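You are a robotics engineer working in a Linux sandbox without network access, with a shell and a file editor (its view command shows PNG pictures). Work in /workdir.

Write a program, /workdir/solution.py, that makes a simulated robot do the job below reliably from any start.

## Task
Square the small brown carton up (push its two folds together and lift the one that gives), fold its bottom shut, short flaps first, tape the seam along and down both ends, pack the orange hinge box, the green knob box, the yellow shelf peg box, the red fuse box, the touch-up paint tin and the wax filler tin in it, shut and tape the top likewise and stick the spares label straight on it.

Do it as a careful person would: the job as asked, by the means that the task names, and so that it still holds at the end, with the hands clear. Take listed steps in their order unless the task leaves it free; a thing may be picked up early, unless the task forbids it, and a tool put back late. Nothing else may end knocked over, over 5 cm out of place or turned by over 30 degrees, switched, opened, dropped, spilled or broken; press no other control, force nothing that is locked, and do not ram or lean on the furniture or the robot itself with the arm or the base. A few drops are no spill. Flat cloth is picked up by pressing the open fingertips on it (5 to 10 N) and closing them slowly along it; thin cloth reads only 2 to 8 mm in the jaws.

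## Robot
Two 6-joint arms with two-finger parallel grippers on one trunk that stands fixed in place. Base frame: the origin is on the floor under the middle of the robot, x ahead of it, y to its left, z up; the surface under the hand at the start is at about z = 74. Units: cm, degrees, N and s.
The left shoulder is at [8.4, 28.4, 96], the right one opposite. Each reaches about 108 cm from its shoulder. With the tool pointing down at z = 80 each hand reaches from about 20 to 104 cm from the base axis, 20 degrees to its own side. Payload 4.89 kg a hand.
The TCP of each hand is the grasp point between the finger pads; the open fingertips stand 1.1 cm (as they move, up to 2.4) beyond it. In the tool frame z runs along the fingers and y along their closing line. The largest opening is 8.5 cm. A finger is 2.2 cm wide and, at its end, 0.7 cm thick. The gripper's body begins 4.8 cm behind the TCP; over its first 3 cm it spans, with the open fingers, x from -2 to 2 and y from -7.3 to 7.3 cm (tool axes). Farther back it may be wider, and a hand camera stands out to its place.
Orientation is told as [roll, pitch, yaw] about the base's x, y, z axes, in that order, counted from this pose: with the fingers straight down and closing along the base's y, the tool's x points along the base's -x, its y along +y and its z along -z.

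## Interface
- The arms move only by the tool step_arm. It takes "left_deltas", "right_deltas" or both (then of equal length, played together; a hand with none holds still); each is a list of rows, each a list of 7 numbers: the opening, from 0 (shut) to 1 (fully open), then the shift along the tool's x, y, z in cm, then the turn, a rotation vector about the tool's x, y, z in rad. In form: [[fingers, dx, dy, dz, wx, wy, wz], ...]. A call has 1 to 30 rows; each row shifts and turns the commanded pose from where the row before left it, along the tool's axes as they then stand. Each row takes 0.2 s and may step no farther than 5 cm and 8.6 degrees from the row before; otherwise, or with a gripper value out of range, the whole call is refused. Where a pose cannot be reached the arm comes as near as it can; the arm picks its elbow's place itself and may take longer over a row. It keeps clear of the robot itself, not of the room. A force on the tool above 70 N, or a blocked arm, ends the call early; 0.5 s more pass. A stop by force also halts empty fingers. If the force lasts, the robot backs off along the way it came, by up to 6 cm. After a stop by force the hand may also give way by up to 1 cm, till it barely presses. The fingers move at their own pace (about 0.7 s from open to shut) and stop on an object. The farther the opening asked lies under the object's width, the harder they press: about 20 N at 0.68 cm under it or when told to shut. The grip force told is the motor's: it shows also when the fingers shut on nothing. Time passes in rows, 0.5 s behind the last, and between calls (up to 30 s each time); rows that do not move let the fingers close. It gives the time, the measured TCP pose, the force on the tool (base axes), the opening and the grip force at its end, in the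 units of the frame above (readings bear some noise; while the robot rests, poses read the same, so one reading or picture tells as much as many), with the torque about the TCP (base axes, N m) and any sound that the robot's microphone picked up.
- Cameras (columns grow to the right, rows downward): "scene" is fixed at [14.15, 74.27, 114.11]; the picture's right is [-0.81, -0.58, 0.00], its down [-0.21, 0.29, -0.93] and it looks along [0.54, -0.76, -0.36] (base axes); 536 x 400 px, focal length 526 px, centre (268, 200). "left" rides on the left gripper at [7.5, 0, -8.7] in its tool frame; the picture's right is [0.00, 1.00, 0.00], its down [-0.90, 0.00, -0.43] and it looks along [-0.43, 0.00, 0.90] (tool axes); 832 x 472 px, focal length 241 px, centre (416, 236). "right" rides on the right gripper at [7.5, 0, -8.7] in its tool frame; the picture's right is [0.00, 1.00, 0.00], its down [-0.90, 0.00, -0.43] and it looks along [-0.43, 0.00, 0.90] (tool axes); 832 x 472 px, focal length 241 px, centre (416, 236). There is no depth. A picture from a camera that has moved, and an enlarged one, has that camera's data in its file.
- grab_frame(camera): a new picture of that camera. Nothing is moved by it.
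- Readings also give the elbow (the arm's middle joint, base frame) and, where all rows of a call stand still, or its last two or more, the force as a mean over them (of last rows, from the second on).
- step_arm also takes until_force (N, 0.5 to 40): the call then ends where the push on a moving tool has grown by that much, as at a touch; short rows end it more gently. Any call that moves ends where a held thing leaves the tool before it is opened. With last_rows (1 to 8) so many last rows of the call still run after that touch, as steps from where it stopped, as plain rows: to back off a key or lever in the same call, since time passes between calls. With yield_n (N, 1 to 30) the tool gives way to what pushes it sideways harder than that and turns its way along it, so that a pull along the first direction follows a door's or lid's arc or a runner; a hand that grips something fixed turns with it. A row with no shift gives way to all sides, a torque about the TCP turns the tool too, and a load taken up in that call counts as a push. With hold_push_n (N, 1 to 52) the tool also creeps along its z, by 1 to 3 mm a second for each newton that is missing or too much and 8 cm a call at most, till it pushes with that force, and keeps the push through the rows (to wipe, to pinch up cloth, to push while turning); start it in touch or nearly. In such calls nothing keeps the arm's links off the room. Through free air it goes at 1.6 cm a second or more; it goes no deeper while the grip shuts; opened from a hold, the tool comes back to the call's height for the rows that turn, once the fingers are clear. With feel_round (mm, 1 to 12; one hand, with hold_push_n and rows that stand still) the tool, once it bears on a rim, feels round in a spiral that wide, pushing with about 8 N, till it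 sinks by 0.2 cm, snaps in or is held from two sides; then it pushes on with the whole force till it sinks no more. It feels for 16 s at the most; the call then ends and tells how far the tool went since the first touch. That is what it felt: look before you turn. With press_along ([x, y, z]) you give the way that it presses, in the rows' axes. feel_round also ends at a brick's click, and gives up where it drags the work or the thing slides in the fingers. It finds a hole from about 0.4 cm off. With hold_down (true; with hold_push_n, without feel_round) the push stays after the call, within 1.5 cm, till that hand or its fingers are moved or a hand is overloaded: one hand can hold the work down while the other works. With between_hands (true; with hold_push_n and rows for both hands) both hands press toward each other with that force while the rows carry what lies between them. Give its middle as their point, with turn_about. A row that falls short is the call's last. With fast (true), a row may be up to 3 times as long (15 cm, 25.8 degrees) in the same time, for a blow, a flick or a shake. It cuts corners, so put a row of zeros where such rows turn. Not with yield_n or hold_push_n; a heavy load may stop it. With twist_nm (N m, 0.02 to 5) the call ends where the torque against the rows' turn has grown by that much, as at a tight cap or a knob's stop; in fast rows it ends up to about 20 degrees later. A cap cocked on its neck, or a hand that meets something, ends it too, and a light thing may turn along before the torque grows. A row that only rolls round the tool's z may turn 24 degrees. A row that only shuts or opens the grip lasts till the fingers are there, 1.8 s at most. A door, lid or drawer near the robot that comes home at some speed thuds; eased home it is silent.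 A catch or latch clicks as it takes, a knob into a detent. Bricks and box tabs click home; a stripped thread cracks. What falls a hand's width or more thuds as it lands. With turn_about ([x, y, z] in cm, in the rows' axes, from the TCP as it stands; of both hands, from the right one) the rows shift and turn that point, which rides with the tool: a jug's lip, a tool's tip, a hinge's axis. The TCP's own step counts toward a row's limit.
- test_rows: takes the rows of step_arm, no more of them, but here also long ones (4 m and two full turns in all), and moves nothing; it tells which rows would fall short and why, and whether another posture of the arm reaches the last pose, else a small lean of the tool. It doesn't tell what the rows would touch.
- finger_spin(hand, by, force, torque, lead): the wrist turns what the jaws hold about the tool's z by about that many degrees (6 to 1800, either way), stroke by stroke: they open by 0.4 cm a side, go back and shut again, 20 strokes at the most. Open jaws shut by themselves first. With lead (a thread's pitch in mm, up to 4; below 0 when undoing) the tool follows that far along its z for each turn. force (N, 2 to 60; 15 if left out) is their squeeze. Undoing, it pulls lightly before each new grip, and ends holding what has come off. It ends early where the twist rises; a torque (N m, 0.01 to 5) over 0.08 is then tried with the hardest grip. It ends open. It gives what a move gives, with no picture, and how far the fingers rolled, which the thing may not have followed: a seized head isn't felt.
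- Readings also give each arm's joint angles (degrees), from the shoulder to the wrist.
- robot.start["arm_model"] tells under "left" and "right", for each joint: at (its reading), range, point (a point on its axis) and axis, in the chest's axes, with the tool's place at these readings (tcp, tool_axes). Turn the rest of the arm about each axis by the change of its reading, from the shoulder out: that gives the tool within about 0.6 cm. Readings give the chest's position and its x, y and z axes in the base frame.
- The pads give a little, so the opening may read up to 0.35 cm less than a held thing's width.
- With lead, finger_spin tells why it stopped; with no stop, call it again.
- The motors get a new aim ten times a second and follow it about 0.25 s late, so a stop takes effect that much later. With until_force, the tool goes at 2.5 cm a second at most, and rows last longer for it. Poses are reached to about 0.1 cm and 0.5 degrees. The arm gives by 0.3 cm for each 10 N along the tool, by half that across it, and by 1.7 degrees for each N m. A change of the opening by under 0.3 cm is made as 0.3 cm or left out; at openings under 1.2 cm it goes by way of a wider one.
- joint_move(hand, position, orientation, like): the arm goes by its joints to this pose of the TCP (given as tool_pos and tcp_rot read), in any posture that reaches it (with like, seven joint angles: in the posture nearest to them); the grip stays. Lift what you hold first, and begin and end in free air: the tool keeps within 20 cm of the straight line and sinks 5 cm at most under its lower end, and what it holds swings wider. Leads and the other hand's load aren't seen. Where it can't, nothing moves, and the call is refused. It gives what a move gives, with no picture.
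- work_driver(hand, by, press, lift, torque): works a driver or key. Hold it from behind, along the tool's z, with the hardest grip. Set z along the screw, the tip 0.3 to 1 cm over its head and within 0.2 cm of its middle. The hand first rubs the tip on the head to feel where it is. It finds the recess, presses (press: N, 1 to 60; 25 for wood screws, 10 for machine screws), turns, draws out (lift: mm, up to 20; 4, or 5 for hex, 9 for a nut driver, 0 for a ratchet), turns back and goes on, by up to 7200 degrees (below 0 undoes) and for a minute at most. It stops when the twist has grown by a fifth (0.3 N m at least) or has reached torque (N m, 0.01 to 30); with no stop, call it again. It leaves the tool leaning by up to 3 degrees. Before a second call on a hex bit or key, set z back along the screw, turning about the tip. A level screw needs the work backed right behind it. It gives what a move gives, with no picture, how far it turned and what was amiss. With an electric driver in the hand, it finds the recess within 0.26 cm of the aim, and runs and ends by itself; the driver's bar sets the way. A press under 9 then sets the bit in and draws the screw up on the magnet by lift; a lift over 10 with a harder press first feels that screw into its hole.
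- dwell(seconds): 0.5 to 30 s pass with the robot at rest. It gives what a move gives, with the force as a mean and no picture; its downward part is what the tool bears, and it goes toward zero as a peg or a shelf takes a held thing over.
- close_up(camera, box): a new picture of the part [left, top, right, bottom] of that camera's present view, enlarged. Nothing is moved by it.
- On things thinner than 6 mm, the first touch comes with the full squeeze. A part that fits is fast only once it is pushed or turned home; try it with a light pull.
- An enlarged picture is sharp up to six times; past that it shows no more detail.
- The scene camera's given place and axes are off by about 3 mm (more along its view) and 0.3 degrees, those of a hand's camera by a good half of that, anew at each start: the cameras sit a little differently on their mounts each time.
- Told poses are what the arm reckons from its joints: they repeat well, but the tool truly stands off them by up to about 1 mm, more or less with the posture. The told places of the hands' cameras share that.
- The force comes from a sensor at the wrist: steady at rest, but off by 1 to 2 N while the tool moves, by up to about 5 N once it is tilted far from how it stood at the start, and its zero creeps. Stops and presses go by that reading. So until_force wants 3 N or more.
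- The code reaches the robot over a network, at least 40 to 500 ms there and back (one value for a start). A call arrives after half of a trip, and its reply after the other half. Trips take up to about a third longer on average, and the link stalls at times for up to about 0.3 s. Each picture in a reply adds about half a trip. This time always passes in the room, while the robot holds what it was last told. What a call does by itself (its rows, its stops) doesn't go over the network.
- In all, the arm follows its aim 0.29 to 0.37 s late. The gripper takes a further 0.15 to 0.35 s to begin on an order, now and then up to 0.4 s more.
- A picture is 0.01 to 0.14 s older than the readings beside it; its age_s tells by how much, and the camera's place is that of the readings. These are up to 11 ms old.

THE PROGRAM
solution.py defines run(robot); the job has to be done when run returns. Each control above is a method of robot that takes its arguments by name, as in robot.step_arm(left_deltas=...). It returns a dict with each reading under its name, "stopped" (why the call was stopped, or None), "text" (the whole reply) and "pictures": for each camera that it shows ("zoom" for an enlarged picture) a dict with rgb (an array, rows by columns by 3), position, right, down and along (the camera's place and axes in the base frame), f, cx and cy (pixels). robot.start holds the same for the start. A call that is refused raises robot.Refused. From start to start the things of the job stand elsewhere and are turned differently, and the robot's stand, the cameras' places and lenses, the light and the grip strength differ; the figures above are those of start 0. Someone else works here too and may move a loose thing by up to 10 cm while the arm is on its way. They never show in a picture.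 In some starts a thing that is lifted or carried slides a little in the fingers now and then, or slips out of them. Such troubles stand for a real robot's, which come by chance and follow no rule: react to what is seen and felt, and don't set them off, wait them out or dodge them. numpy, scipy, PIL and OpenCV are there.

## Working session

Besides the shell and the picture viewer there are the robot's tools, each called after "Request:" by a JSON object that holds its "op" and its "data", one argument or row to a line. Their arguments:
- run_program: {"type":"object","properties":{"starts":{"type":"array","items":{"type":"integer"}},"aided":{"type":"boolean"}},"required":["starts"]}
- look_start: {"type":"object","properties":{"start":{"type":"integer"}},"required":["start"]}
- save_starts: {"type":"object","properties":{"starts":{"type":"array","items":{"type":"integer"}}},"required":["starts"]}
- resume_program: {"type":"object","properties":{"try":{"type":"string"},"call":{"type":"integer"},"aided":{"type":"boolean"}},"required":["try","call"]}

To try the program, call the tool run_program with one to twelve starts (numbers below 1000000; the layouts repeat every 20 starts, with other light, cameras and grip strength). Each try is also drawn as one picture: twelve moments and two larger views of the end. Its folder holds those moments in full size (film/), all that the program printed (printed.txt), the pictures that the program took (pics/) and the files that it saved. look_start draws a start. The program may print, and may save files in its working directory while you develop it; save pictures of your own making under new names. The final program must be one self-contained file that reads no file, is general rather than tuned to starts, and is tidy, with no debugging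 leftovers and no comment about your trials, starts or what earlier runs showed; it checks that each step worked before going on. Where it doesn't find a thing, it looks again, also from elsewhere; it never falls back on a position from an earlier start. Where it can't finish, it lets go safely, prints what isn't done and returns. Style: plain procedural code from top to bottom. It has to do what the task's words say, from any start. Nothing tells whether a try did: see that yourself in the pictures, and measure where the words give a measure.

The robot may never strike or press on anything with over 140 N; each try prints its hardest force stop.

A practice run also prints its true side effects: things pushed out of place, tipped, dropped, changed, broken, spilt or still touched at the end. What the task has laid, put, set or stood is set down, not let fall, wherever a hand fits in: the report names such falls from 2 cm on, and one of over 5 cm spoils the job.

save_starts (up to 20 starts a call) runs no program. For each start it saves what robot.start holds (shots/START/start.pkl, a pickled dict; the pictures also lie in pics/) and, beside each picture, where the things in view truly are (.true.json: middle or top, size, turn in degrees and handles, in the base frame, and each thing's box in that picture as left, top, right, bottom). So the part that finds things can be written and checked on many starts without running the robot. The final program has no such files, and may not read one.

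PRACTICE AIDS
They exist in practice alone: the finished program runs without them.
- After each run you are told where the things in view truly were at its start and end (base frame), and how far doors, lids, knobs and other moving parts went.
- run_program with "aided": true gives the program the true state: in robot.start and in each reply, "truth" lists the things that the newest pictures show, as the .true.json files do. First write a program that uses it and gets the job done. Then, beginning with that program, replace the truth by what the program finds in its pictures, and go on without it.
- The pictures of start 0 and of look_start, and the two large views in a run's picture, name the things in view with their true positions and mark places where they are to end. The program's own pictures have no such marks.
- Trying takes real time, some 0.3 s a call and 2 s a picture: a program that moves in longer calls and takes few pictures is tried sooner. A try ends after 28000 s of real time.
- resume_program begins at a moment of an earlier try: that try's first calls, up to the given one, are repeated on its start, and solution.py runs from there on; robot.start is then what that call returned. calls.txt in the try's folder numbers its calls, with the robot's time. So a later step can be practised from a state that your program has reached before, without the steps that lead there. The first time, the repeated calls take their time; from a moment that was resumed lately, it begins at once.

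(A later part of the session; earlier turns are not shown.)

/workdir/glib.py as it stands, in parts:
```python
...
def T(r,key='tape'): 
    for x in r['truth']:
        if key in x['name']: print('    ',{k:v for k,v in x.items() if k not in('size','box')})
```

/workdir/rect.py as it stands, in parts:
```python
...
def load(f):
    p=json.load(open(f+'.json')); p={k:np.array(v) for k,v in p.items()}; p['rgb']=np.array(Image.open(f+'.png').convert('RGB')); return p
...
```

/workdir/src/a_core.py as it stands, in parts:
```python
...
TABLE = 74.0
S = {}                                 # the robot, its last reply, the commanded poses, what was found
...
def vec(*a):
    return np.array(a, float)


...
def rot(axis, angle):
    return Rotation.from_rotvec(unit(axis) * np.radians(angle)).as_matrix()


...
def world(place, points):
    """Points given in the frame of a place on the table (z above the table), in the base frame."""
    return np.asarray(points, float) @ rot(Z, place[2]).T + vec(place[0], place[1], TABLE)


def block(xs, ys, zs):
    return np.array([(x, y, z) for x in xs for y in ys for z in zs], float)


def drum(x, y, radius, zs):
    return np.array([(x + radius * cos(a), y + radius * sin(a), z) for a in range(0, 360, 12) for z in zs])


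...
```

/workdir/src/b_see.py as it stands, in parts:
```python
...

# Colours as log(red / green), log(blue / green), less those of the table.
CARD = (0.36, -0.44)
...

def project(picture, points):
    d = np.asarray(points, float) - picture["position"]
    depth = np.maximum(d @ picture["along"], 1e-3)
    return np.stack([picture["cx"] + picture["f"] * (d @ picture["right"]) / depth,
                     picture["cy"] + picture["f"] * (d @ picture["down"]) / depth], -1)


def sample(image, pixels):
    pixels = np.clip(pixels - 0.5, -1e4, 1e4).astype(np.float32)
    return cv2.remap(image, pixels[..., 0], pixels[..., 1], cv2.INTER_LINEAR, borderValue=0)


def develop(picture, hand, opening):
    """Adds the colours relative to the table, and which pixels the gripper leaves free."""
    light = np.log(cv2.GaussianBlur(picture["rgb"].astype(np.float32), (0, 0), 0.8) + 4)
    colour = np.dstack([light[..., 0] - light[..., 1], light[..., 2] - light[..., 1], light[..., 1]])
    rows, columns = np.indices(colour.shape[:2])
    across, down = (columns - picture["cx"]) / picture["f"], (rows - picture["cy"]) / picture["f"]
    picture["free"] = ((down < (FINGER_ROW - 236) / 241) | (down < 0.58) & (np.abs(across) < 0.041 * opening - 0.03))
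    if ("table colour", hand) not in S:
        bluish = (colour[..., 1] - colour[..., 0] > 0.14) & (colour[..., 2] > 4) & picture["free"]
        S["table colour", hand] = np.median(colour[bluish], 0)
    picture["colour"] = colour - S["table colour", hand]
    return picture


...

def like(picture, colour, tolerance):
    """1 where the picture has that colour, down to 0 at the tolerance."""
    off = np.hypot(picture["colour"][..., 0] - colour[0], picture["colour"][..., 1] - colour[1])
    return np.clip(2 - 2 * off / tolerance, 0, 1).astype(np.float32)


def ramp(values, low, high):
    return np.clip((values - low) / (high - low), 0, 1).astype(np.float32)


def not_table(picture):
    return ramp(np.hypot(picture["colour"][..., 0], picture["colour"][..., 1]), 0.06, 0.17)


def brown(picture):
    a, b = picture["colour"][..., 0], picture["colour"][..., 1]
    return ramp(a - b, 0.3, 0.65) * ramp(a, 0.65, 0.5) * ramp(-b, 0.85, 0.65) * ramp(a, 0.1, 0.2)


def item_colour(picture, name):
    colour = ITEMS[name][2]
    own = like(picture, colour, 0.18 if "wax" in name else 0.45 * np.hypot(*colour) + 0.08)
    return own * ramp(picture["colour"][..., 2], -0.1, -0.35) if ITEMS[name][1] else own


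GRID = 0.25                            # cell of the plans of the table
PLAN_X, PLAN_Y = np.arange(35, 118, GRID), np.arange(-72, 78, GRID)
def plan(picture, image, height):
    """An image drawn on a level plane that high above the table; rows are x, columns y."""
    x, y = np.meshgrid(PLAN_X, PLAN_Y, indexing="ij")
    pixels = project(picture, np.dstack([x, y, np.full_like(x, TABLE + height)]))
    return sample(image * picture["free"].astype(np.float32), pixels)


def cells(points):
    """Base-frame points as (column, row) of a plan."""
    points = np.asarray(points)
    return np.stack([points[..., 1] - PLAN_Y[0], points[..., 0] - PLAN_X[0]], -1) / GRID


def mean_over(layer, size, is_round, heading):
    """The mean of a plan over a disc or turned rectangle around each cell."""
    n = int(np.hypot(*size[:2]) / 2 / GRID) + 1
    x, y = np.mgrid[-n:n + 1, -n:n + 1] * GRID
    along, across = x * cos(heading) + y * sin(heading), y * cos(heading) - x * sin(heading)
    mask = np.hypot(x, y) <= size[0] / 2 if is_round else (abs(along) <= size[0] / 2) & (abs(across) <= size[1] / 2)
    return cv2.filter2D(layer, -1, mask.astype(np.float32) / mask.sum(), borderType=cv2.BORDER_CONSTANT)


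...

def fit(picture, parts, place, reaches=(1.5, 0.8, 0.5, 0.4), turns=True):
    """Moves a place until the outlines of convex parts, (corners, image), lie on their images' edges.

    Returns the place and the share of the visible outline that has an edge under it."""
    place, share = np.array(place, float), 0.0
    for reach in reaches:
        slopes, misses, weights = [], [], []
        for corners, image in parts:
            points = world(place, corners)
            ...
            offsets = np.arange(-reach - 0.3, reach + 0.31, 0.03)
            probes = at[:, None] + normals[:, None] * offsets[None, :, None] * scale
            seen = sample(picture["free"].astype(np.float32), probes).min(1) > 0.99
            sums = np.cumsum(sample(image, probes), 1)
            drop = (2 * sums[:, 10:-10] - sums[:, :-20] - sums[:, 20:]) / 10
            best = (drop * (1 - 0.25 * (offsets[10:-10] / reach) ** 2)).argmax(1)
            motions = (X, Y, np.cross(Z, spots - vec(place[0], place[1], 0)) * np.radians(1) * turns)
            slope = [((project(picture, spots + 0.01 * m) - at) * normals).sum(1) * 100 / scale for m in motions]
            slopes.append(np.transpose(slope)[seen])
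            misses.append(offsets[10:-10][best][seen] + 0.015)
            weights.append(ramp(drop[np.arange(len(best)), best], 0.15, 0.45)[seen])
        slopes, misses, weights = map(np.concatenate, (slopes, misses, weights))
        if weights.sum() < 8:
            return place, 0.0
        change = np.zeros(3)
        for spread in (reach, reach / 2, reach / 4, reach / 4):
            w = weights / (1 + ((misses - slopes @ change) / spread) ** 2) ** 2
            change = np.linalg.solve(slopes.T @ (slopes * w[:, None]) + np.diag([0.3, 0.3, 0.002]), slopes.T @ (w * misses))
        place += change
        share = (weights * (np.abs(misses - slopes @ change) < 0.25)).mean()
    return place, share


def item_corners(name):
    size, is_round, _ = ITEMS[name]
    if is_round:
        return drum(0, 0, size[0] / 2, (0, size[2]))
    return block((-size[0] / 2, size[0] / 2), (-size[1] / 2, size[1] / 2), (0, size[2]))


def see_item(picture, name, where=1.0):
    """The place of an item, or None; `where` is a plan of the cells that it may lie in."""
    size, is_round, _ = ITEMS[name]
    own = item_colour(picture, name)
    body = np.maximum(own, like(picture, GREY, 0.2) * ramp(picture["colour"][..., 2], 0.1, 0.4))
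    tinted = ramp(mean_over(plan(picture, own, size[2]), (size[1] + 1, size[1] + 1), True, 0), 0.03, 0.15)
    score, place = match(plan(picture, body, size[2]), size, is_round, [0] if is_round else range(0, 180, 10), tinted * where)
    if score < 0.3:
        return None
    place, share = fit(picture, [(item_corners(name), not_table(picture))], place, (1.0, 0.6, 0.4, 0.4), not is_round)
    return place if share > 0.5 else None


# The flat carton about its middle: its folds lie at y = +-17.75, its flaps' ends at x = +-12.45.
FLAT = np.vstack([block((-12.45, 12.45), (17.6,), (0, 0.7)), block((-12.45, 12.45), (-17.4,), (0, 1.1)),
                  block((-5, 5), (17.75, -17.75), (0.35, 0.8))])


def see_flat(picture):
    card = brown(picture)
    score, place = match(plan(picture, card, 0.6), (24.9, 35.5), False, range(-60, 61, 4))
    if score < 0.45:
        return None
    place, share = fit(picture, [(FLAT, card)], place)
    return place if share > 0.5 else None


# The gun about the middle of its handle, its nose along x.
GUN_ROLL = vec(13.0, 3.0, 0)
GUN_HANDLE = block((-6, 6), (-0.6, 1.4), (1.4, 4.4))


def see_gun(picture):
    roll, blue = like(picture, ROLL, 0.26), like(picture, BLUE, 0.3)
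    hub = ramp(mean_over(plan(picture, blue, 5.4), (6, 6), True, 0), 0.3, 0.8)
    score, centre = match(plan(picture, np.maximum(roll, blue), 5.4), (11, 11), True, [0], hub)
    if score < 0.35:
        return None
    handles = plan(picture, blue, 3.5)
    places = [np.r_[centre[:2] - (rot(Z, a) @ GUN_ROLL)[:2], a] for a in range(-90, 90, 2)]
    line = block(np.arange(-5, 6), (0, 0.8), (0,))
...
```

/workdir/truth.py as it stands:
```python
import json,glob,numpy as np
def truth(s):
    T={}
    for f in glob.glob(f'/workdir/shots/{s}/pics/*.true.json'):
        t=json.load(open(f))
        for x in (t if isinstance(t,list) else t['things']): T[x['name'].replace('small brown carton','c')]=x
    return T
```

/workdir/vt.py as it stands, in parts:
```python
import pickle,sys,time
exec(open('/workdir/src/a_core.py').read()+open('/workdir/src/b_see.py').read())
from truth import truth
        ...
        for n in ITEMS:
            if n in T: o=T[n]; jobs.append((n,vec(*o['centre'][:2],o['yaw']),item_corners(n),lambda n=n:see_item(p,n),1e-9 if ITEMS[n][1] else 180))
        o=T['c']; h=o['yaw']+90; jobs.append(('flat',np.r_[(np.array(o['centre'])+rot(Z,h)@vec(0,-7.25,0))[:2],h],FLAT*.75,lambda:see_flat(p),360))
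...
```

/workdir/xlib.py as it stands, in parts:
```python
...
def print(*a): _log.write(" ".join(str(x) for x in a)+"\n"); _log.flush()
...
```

View /workdir/v/a.png

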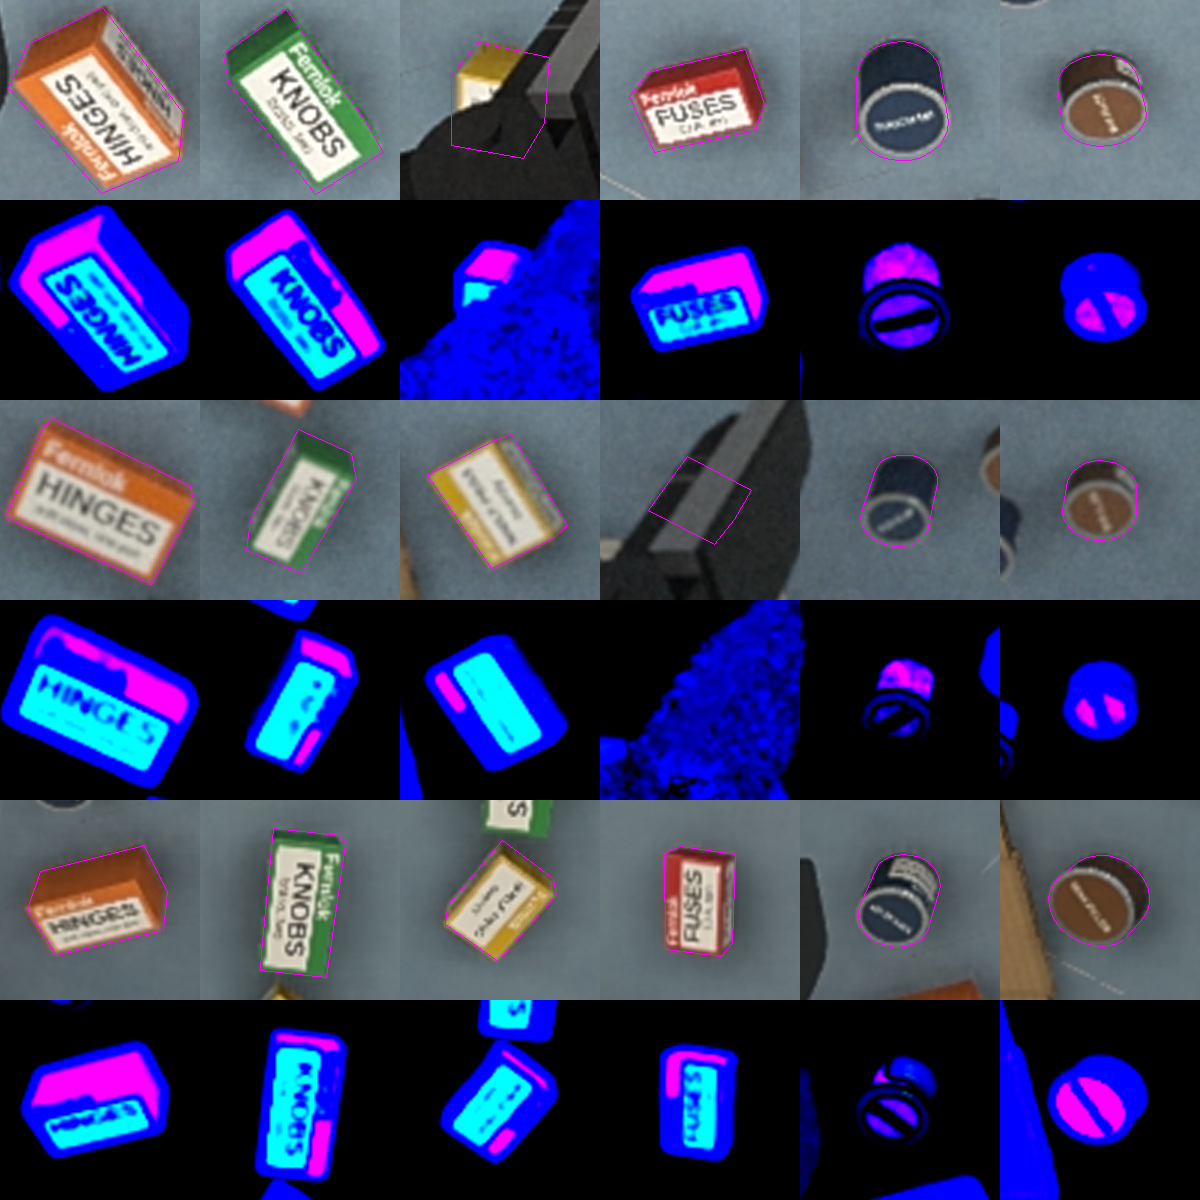

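```bash
cd /workdir && python3 - <<'E'
s=open('src/b_see.py').read()
a=s.index('# Colours as log'); b=s.index('def project')
s=s[:a]+'''# Colours as ranges of hue (degrees) and saturation in the plane of log(red / green), log(blue / green).
TABLE_COLOUR = vec(-0.15, 0.11)
CARD = (-75, -44, 0.2, 0.55)
TAPE = (-70, -44, 0.55, 0.95)
BLUE = (120, 160, 0.36, 2)

# Things to pack: length, width and height, whether round, and colour.
ITEMS = {
    "orange hinge box": ((8.5, 5.0, 3.6), False, (-66, -38, 0.72, 3)),
    "green knob box": ((7.0, 3.6, 3.6), False, (-160, -120, 0.35, 3)),
    "yellow shelf peg box": ((5.5, 4.0, 2.6), False, (-95, -70, 0.6, 3)),
    "red fuse box": ((5.0, 3.0, 2.8), False, (-22, 12, 0.4, 3)),
    "touch-up paint tin": ((4.6, 4.6, 4.0), True, (115, 165, 0.28, 2)),
    "wax filler tin": ((5.0, 5.0, 2.4), True, (-52, -25, 0.3, 0.75)),
}


'''+s[b:]
s=s.replace('''    picture["colour"] = colour - S["table colour", hand]
    return picture''','''    red, blue, picture["light"] = np.moveaxis(colour - S["table colour", hand], -1, 0)
    picture["off table"] = np.hypot(red, blue)
    red, blue = red + TABLE_COLOUR[0], blue + TABLE_COLOUR[1]
    picture["hue"], picture["saturation"] = np.degrees(np.arctan2(blue, red)), np.hypot(red, blue)
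    return picture''')
a=s.index('def like('); b=s.index('GRID =')
s=s[:a]+'''def ramp(values, low, high):
    return np.clip((values - low) / (high - low), 0, 1).astype(np.float32)


def like(picture, colour):
    """1 where the picture has that colour, else 0."""
    hue, saturation = picture["hue"], picture["saturation"]
    return (ramp(hue - colour[0], -3, 3) * ramp(colour[1] - hue, -3, 3)
            * ramp(saturation / colour[2], 0.85, 1.15) * ramp(saturation / colour[3], 1.1, 0.9))


def white(picture):
    return ramp(picture["saturation"], 0.2, 0.12) * ramp(picture["light"], 0.05, 0.35)


def not_table(picture):
    return np.maximum(ramp(picture["off table"], 0.06, 0.17), ramp(picture["light"], -0.55, -0.85))


'''+s[b:]
a=s.index('def mean_over('); b=s.index('def fit(')
s=s[:a]+'''def mean_near(layer, radius):
    """The mean of a plan over a disc around each cell."""
    n = 2 * int(radius / GRID) + 1
    disc = cv2.getStructuringElement(cv2.MORPH_ELLIPSE, (n, n)).astype(np.float32)
    return cv2.filter2D(layer, -1, disc / disc.sum(), borderType=cv2.BORDER_CONSTANT)


def peak(layer):
    i, j = np.unravel_index(layer.argmax(), layer.shape)
    return layer[i, j], vec(PLAN_X[i], PLAN_Y[j])


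def around(point, radius):
    """A plan of the cells within that radius of a point."""
    return (np.hypot(PLAN_X[:, None] - point[0], PLAN_Y - point[1]) <= radius).astype(np.float32)


def match(picture, image, corners, headings, guess, where):
    """Where the silhouette of a convex thing best fills an image with nothing around it: (score, place)."""
    height, eye = corners[:, 2].mean(), picture["position"]
    layer = plan(picture, image, height)
    best = (-np.inf, None)
    for heading in headings:
        points = world((*guess[:2], heading), corners)
        shadow = (eye + (points - eye) * ((eye[2] - TABLE - height) / (eye[2] - points[:, 2:])))[:, :2] - guess[:2]
        n = int(np.abs(shadow).max() / GRID) + 5
        inside = np.zeros((2 * n + 1, 2 * n + 1), np.float32)
        cv2.fillConvexPoly(inside, cv2.convexHull(np.int32(np.round(shadow[:, ::-1] / GRID + n))), 1)
        rim = cv2.dilate(inside, cv2.getStructuringElement(cv2.MORPH_ELLIPSE, (9, 9))) - inside
        score, spot = peak(cv2.filter2D(layer, -1, inside / inside.sum() - 0.7 * rim / rim.sum()) * where)
        if score > best[0]:
            best = (score, np.r_[spot, heading])
    return best


'''+s[b:]
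s=s.replace('''            slopes.append(np.transpose(slope)[seen])''','''            slopes.append(np.transpose(slope + [np.ones(len(at))])[seen])''')
s=s.replace('change = np.zeros(3)','change = np.zeros(4)              # x, y, heading, and how far blur swells the outline')
s=s.replace('''            change = np.linalg.solve(slopes.T @ (slopes * w[:, None]) + np.diag([0.3, 0.3, 0.002]), slopes.T @ (w * misses))
        place += change''','''            normal = slopes.T @ (slopes * w[:, None]) + np.diag([0.3, 0.3, 0.002, 0.15 * w.sum()])
            change = np.linalg.solve(normal, slopes.T @ (w * misses))
        place += change[:3]''')
a=s.index('def see_item(')
s=s[:a]+'''def see_item(picture, name, where=1.0):
    """The place of an item, or None; `where` is a plan of the cells that it may lie in."""
    size, is_round, colour = ITEMS[name]
    solid = not_table(picture)
    own = like(picture, colour) * (ramp(picture["light"], -0.2, -0.45) if is_round else 1)
    alone = ramp(mean_near(plan(picture, 1 - solid, size[2] / 2), 7), 0.15, 0.3)
    amount, spot = peak(mean_near(plan(picture, own, size[2]), 2) * alone * where)
    if amount < 0.08:
        return None
    corners = item_corners(name)
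    score, place = match(picture, solid, corners, [0] if is_round else range(0, 180, 10), spot, around(spot, 4))
    if score < 0.4:
        return None
    place, share = fit(picture, [(corners, solid)], place, (0.8, 0.6, 0.5), not is_round)
    return place if share > 0.45 else None


# The flat carton about its middle: its folds lie at y = +-17.75, its flaps' ends at x = +-12.45.
FLAT = np.vstack([block((-12.45, 12.45), (17.6,), (0, 0.7)), block((-12.45, 12.45), (-17.4,), (0, 1.1)),
                  block((-5, 5), (17.75, -17.75), (0.35, 0.8))])


def see_flat(picture):
    card = like(picture, CARD)
    score, place = match(picture, card, FLAT, range(-60, 61, 4), picture["position"], 1.0)
    if score < 0.45:
        return None
    place, share = fit(picture, [(FLAT, card)], place)
    return place if share > 0.5 else None


# The gun about the middle of its handle, its nose along x.
GUN_ROLL = vec(13.0, 3.0, 0)
GUN_HANDLE = block((-6, 6), (-0.6, 1.4), (1.4, 4.4))


def see_gun(picture):
    roll, blue = like(picture, TAPE), like(picture, BLUE)
    amount, spot = peak(mean_near(plan(picture, blue, 5.4), 3) * ramp(mean_near(plan(picture, roll, 5.4), 5.5), 0, 0.45))
    if amount < 0.4:
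        return None
    handles = plan(picture, blue, 3.5)
    places = [np.r_[spot - (rot(Z, a) @ GUN_ROLL)[:2], a] for a in range(-90, 90, 2)]
    line = block(np.arange(-5, 6), (0, 0.8), (0,))
    place = max(places, key=lambda p: sample(handles, cells(world(p, line))[None] + 0.5).sum())
    parts = [(drum(*GUN_ROLL[:2], 5.5, (0.4, 5.4)), like(picture, TAPE[:2] + (0.25, 2))), (GUN_HANDLE, blue)]
    place, share = fit(picture, parts, place, (1.2, 0.6, 0.4, 0.4))
    return place if share > 0.45 else None


# The label about its middle, its free end toward -x. Its far end bears a dark band.
LABEL = (10.5, 7.0)
LABEL_BAND = 2.1
DISPENSER = 7.5


def see_label(picture, height=DISPENSER, headings=range(-70, 71, 7), where=1.0):
    paper = block((-LABEL[0] / 2, LABEL[0] / 2 - LABEL_BAND), (-LABEL[1] / 2, LABEL[1] / 2), (height,))
    bright = white(picture)
    score, place = match(picture, bright, paper, headings, picture["position"], where)
    if score < 0.55:
        return None
    place, share = fit(picture, [(paper, bright)], place, (0.8, 0.5, 0.4))
    return place if share > 0.6 else None

'''
open('src/b_see.py','w').write(s)
E
(python3 vt.py 0 15 > /tmp/o1 & python3 vt.py 15 30 > /tmp/o2; wait; cat /tmp/o1 /tmp/o2 | sed 's/np.//g')
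```

```text
green knob box         12 mean [0.04 0.   0.01] sd [0.23 0.15 0.58] max [0.42 0.31 0.89] miss ['7r']
yellow shelf peg box   14 mean [ 0.03  0.05 -0.1 ] sd [0.14 0.16 0.91] max [0.34 0.3  1.84] miss None
red fuse box           12 mean [-0.01  0.11  0.25] sd [0.16 0.33 0.68] max [0.37 0.89 2.05] miss None
wax filler tin         16 mean [ 0.05  0.04 -0.  ] sd [0.22 0.25 0.  ] max [0.55 0.78 0.  ] miss None
orange hinge box       9 mean [ 0.01 -0.03  0.08] sd [0.22 0.25 0.6 ] max [0.46 0.61 1.27] miss ['0l', '1r', '3r', '4l', '7l', '9r', '10l', '11l', '11r']
touch-up paint tin     4 mean [-0.22  0.12 -0.  ] sd [0.19 0.21 0.  ] max [0.49 0.47 0.  ] miss ['0l', '6r', '9l', '13l', '14l']
flat                   12 mean [ 0.06 -0.07 -0.23] sd [0.12 0.3  0.49] max [0.24 0.65 1.25] miss None
gun                    3 mean [ 0.19 -0.39 -0.39] sd [0.07 0.05 0.16] max [0.29 0.45 0.54] miss None
label                  1 mean [-0.1  -0.07 -0.71] sd [0. 0. 0.] max [0.1  0.07 0.71] miss None
7 [('green ', '0r', True_, [-0.1, 1.2, 0.2]), ('yellow', '0r', True_, [-0.0, 1.2, 0.0]), ('green ', '1r', False_, [-2.3, -1.8, -87.2]), ('red fu', '6r', False_, [-1.7, -1.0, 86.8]), ('orange', '8l', True_, [-8.2, 1.5, -18.3]), ('label', '10l', False_, [15.0, 70.8, -14.3]), ('green ', '12r', False_, [-1.1, -0.4, -21.1])]
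green knob box         12 mean [ 0.14  0.06 -0.25] sd [0.22 0.11 0.48] max [0.54 0.23 1.33] miss ['21l', '27r']
touch-up paint tin     6 mean [-0.07 -0.03 -0.  ] sd [0.3 0.2 0. ] max [0.62 0.28 0.  ] miss ['16r', '20l', '21l', '26l', '26r']
yellow shelf peg box   13 mean [0.09 0.02 0.11] sd [0.17 0.2  0.86] max [0.32 0.41 2.03] miss ['24r', '27r']
wax filler tin         17 mean [ 0.1   0.02 -0.  ] sd [0.22 0.17 0.  ] max [0.45 0.31 0.  ] miss ['21l', '25r']
orange hinge box       9 mean [ 0.07 -0.04 -0.27] sd [0.19 0.3  0.5 ] max [0.39 0.73 1.23] miss ['17r', '19r', '20l', '21l', '23l', '24r', '26r', '28l']
gun                    3 mean [ 0.23 -0.25 -0.45] sd [0.26 0.02 0.39] max [0.55 0.28 0.83] miss None
red fuse box           11 mean [0.06 0.04 0.33] sd [0.2  0.25 0.86] max [0.4  0.65 1.99] miss ['21l', '27r']
flat                   6 mean [0.27 0.08 0.  ] sd [0.14 0.16 0.36] max [0.45 0.28 0.65] miss ['24r', '27r']
label                  1 mean [ 0.1  -0.04 -0.24] sd [0. 0. 0.] max [0.1  0.04 0.24] miss ['27r']
5 [('yellow', '15l', False_, [-0.1, 1.4, 89.2]), ('red fu', '15l', False_, [-0.8, 0.2, -14.3]), ('label', '15r', False_, [27.8, 28.8, -20.0]), ('label', '16r', False_, [-1.4, 46.9, 35.4]), ('green ', '18l', False_, [0.3, 1.0, 19.8])]
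```

```bash
cd /workdir && cat > vd.py <<'E'
import pickle,sys
exec(open('/workdir/src/a_core.py').read()+open('/workdir/src/b_see.py').read())
rows=[]
for s,c in[(21,'left'),(27,'right'),(0,'left')]:
    D=pickle.load(open(f'/workdir/shots/{s}/start.pkl','rb'))['pictures']; S.clear(); p=develop(dict(D[c]),c,8.5); print(S)
    b=np.dstack([like(p,ITEMS['orange hinge box'][2]),like(p,CARD),not_table(p)])*255
    rows.append(np.hstack([p['rgb'],b.astype('u1')])[:390])
cv2.imwrite('v/a.png',np.vstack(rows)[...,::-1])
E
python3 vd.py
```

```text
{('table colour', 'left'): array([-0.3354633 ,  0.26474714,  4.293562  ], dtype=float32)}
{('table colour', 'right'): array([-0.3634343 ,  0.29036427,  4.2943892 ], dtype=float32)}
{('table colour', 'left'): array([-0.12668276,  0.04235983,  4.7689314 ], dtype=float32)}
```

View /workdir/v/a.png

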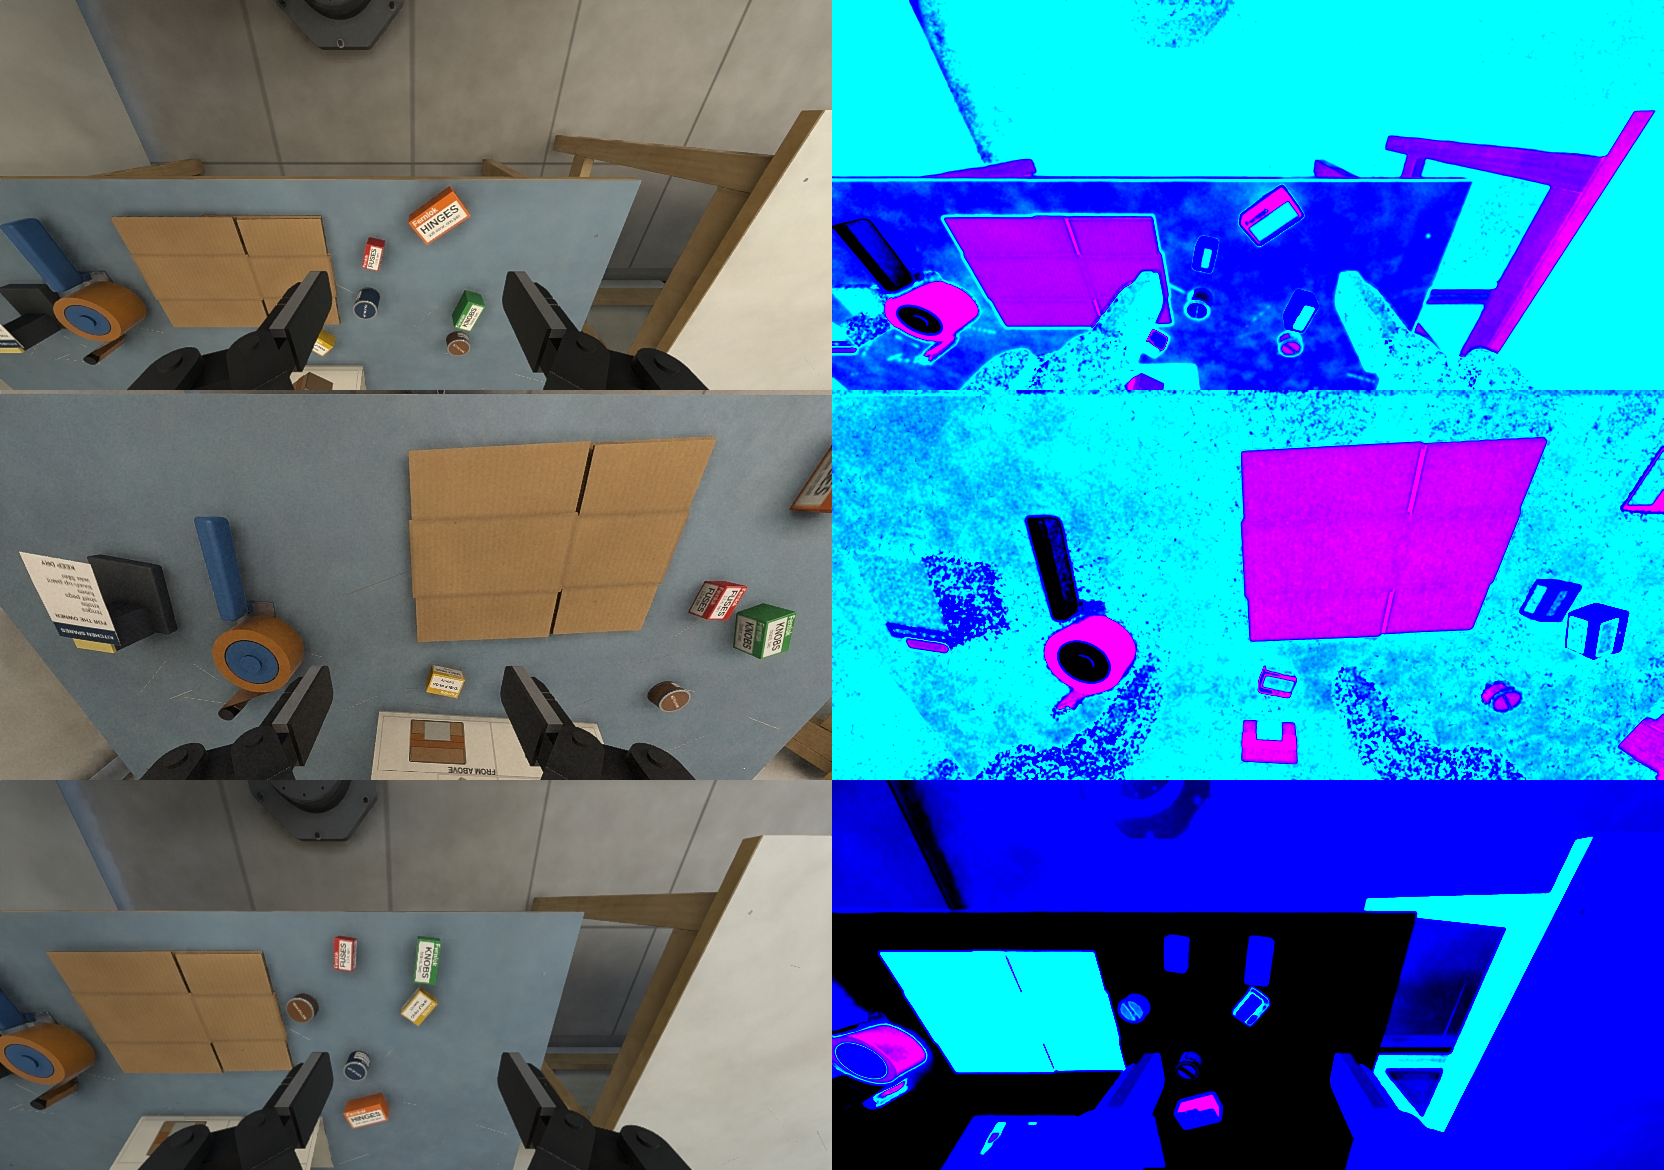

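```bash
cd /workdir && python3 - <<'E'
s=open('src/b_see.py').read()
s=s.replace('''        bluish = (colour[..., 1] - colour[..., 0] > 0.14) & (colour[..., 2] > 4) & picture["free"]
        S["table colour", hand] = np.median(colour[bluish], 0)
''','''        pixels = project(picture, block(np.arange(62, 92), np.arange(-45, 55), (TABLE,)))[None]
        seen = sample(colour, pixels)[sample(picture["free"].astype(np.float32), pixels) > 0.99]
        blueness = seen[:, 1] - seen[:, 0]
        S["table colour", hand] = np.median(seen[np.abs(blueness - np.percentile(blueness, 72)) < 0.08], 0)
''')
s=s.replace('''    solid = not_table(picture)
''','''    solid = not_table(picture)
    if is_round:
        solid = np.maximum(solid, ramp(picture["light"], -0.35, -0.6))
''')
s=s.replace("def see_item(picture, name, where=1.0):","def see_item(picture, name, where=1.0, exact=False):")
s=s.replace('''    place, share = fit(picture, [(corners, solid)], place, (0.8, 0.6, 0.5), not is_round)
    return place if share > 0.45 else None''','''    fitted, share = fit(picture, [(corners, solid)], place, (0.8, 0.6, 0.5), not is_round)
    return fitted if share > 0.45 else None if exact else place''')
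s=s.replace("GUN_ROLL = vec(13.0, 3.0, 0)\nGUN_HANDLE = block((-6, 6), (-0.6, 1.4), (1.4, 4.4))","GUN_ROLL = vec(13.2, 2.6, 0)\nGUN_HANDLE = block((-6, 6), (-1, 1), (1.4, 4.4))")
s=s.replace("line = block(np.arange(-5, 6), (0, 0.8), (0,))","line = block(np.arange(-5, 6), (-0.4, 0.4), (0,))")
open('src/b_see.py','w').write(s)
s=open('vt.py').read()
s=s.replace("lambda n=n:see_item(p,n)","lambda n=n:see_item(p,n,W)").replace("jobs=[]","jobs=[]; W=1-around(np.array(T['c']['centre'])[:2]+(5,-50),25)")
open('vt.py','w').write(s)
E
(python3 vt.py 0 20 > /tmp/o1 & python3 vt.py 20 40 > /tmp/o2; wait; cat /tmp/o1 /tmp/o2 | sed 's/np.//g')
```

```text
orange hinge box       19 mean [ 0.04 -0.09 -0.05] sd [0.19 0.31 0.55] max [0.45 0.77 1.39] miss ['10l']
green knob box         16 mean [ 0.05  0.03 -0.1 ] sd [0.25 0.15 0.59] max [0.54 0.31 1.42] miss None
yellow shelf peg box   19 mean [ 0.03  0.02 -0.01] sd [0.15 0.17 0.87] max [0.34 0.3  1.85] miss None
red fuse box           14 mean [0.   0.08 0.15] sd [0.19 0.31 0.76] max [0.4  0.89 2.05] miss None
touch-up paint tin     11 mean [-0.3  -0.08 -0.  ] sd [0.2  0.21 0.  ] max [0.65 0.54 0.  ] miss None
wax filler tin         22 mean [ 0.05  0.02 -0.  ] sd [0.23 0.23 0.  ] max [0.54 0.74 0.  ] miss None
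flat                   12 mean [ 0.06 -0.07 -0.23] sd [0.12 0.3  0.49] max [0.24 0.65 1.24] miss None
gun                    5 mean [ 0.11  0.07 -0.47] sd [0.15 0.08 0.28] max [0.4  0.17 0.82] miss None
label                  1 mean [-0.11 -0.07 -0.75] sd [0. 0. 0.] max [0.11 0.07 0.75] miss None
49 [('green ', '0r', True_, [-0.1, 1.2, 0.2]), ('yellow', '0r', True_, [-0.0, 1.2, 0.0]), ('green ', '1r', False_, [-2.3, -1.8, -87.3]), ('wax fi', '1r', False_, [-28.7, -8.4, -0.0]), ('orange', '2r', False_, [-2.6, -51.1, -59.0]), ('touch-', '2r', False_, [1.5, -62.0, 0.0]), ('green ', '3r', False_, [2.1, -9.8, 8.0]), ('wax fi', '3r', False_, [-26.7, -14.8, -0.0]), ('green ', '4r', False_, [-7.5, 0.5, 86.0]), ('wax fi', '4r', False_, [-26.3, -1.3, -0.0]), ('orange', '5r', False_, [-12.0, -60.0, -90.0]), ('yellow', '6l', False_, [0.0, 1.9, 53.0]), ('orange', '6r', False_, [-2.5, -1.5, 40.0]), ('red fu', '6r', False_, [-1.8, -1.0, 86.5]), ('wax fi', '6r', False_, [-18.2, -9.2, 0.0]), ('green ', '7r', True_, [-0.5, -1.3, -46.0]), ('touch-', '7r', False_, [-11.0, -66.0, -0.0]), ('wax fi', '7r', False_, [-31.8, 3.8, -0.0]), ('orange', '8l', True_, [-8.2, 1.5, -18.2]), ('green ', '8r', False_, [-2.1, -1.2, 34.0]), ('green ', '9l', False_, [-2.2, 0.1, -46.0]), ('orange', '9r', True_, [-0.4, -1.9, 1.0]), ('wax fi', '9r', False_, [-15.3, 3.0, -0.0]), ('red fu', '11l', False_, [0.2, 1.2, -46.0]), ('wax fi', '11l', False_, [-29.8, 14.4, -0.0])]
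orange hinge box       12 mean [0.05 0.09 0.13] sd [0.16 0.17 0.47] max [0.36 0.44 1.13] miss ['30l']
green knob box         17 mean [ 0.12  0.07 -0.03] sd [0.17 0.14 0.46] max [0.41 0.25 0.93] miss None
yellow shelf peg box   23 mean [0.09 0.06 0.03] sd [0.14 0.3  0.81] max [0.36 0.96 2.17] miss None
red fuse box           20 mean [0.03 0.07 0.86] sd [0.19 0.29 1.37] max [0.46 0.74 5.89] miss None
touch-up paint tin     15 mean [-0.14  0.04 -0.  ] sd [0.23 0.23 0.  ] max [0.49 0.47 0.  ] miss None
wax filler tin         21 mean [ 0.08  0.05 -0.  ] sd [0.19 0.22 0.  ] max [0.43 0.58 0.  ] miss None
flat                   13 mean [ 0.13  0.05 -0.08] sd [0.18 0.21 0.43] max [0.45 0.37 0.82] miss None
gun                    3 mean [-0.03  0.15 -0.07] sd [0.22 0.1  0.44] max [0.34 0.27 0.6 ] miss None
label                  3 mean [ 0.01 -0.14 -0.5 ] sd [0.12 0.09 0.27] max [0.17 0.27 0.88] miss None
46 [('orange', '21r', False_, [-0.2, -2.6, -7.0]), ('wax fi', '21r', False_, [-28.7, -8.4, -0.0]), ('orange', '22r', False_, [-1.6, -52.6, -89.0]), ('green ', '22r', False_, [-1.7, -0.8, 53.0]), ('touch-', '22r', False_, [0.0, -59.4, 0.0]), ('wax fi', '22r', False_, [-6.8, -71.4, -0.0]), ('orange', '23r', False_, [-0.8, -1.1, -47.0]), ('wax fi', '23r', False_, [-26.7, -14.5, -0.0]), ('orange', '24r', True_, [-1.2, -1.8, -4.0]), ('green ', '24r', False_, [-2.2, -0.2, -84.0]), ('wax fi', '24r', False_, [-26.3, -0.8, -0.0]), ('label', '24r', False_, [17.0, 40.3, 1.5]), ('orange', '25r', False_, [-16.0, -58.4, -70.0]), ('wax fi', '25r', True_, [33.7, -69.2, 0.0]), ('orange', '26r', True_, [-1.5, -1.8, 0.0]), ('wax fi', '26r', False_, [-18.2, -9.0, 0.0]), ('green ', '27r', True_, [-0.2, -0.5, -46.0]), ('touch-', '27r', False_, [-10.5, -65.4, -0.0]), ('wax fi', '27r', False_, [-31.6,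 4.0, -0.0]), ('green ', '28r', False_, [-9.1, -4.7, -16.0]), ('orange', '29r', False_, [-0.4, -2.4, 1.0]), ('wax fi', '29r', False_, [-15.3, 3.2, -0.0]), ('orange', '30r', True_, [-0.5, -0.9, -21.0]), ('green ', '30r', False_, [-8.2, -0.2, 86.0]), ('orange', '31l', True_, [14.7, -56.1, -35.0])]
```

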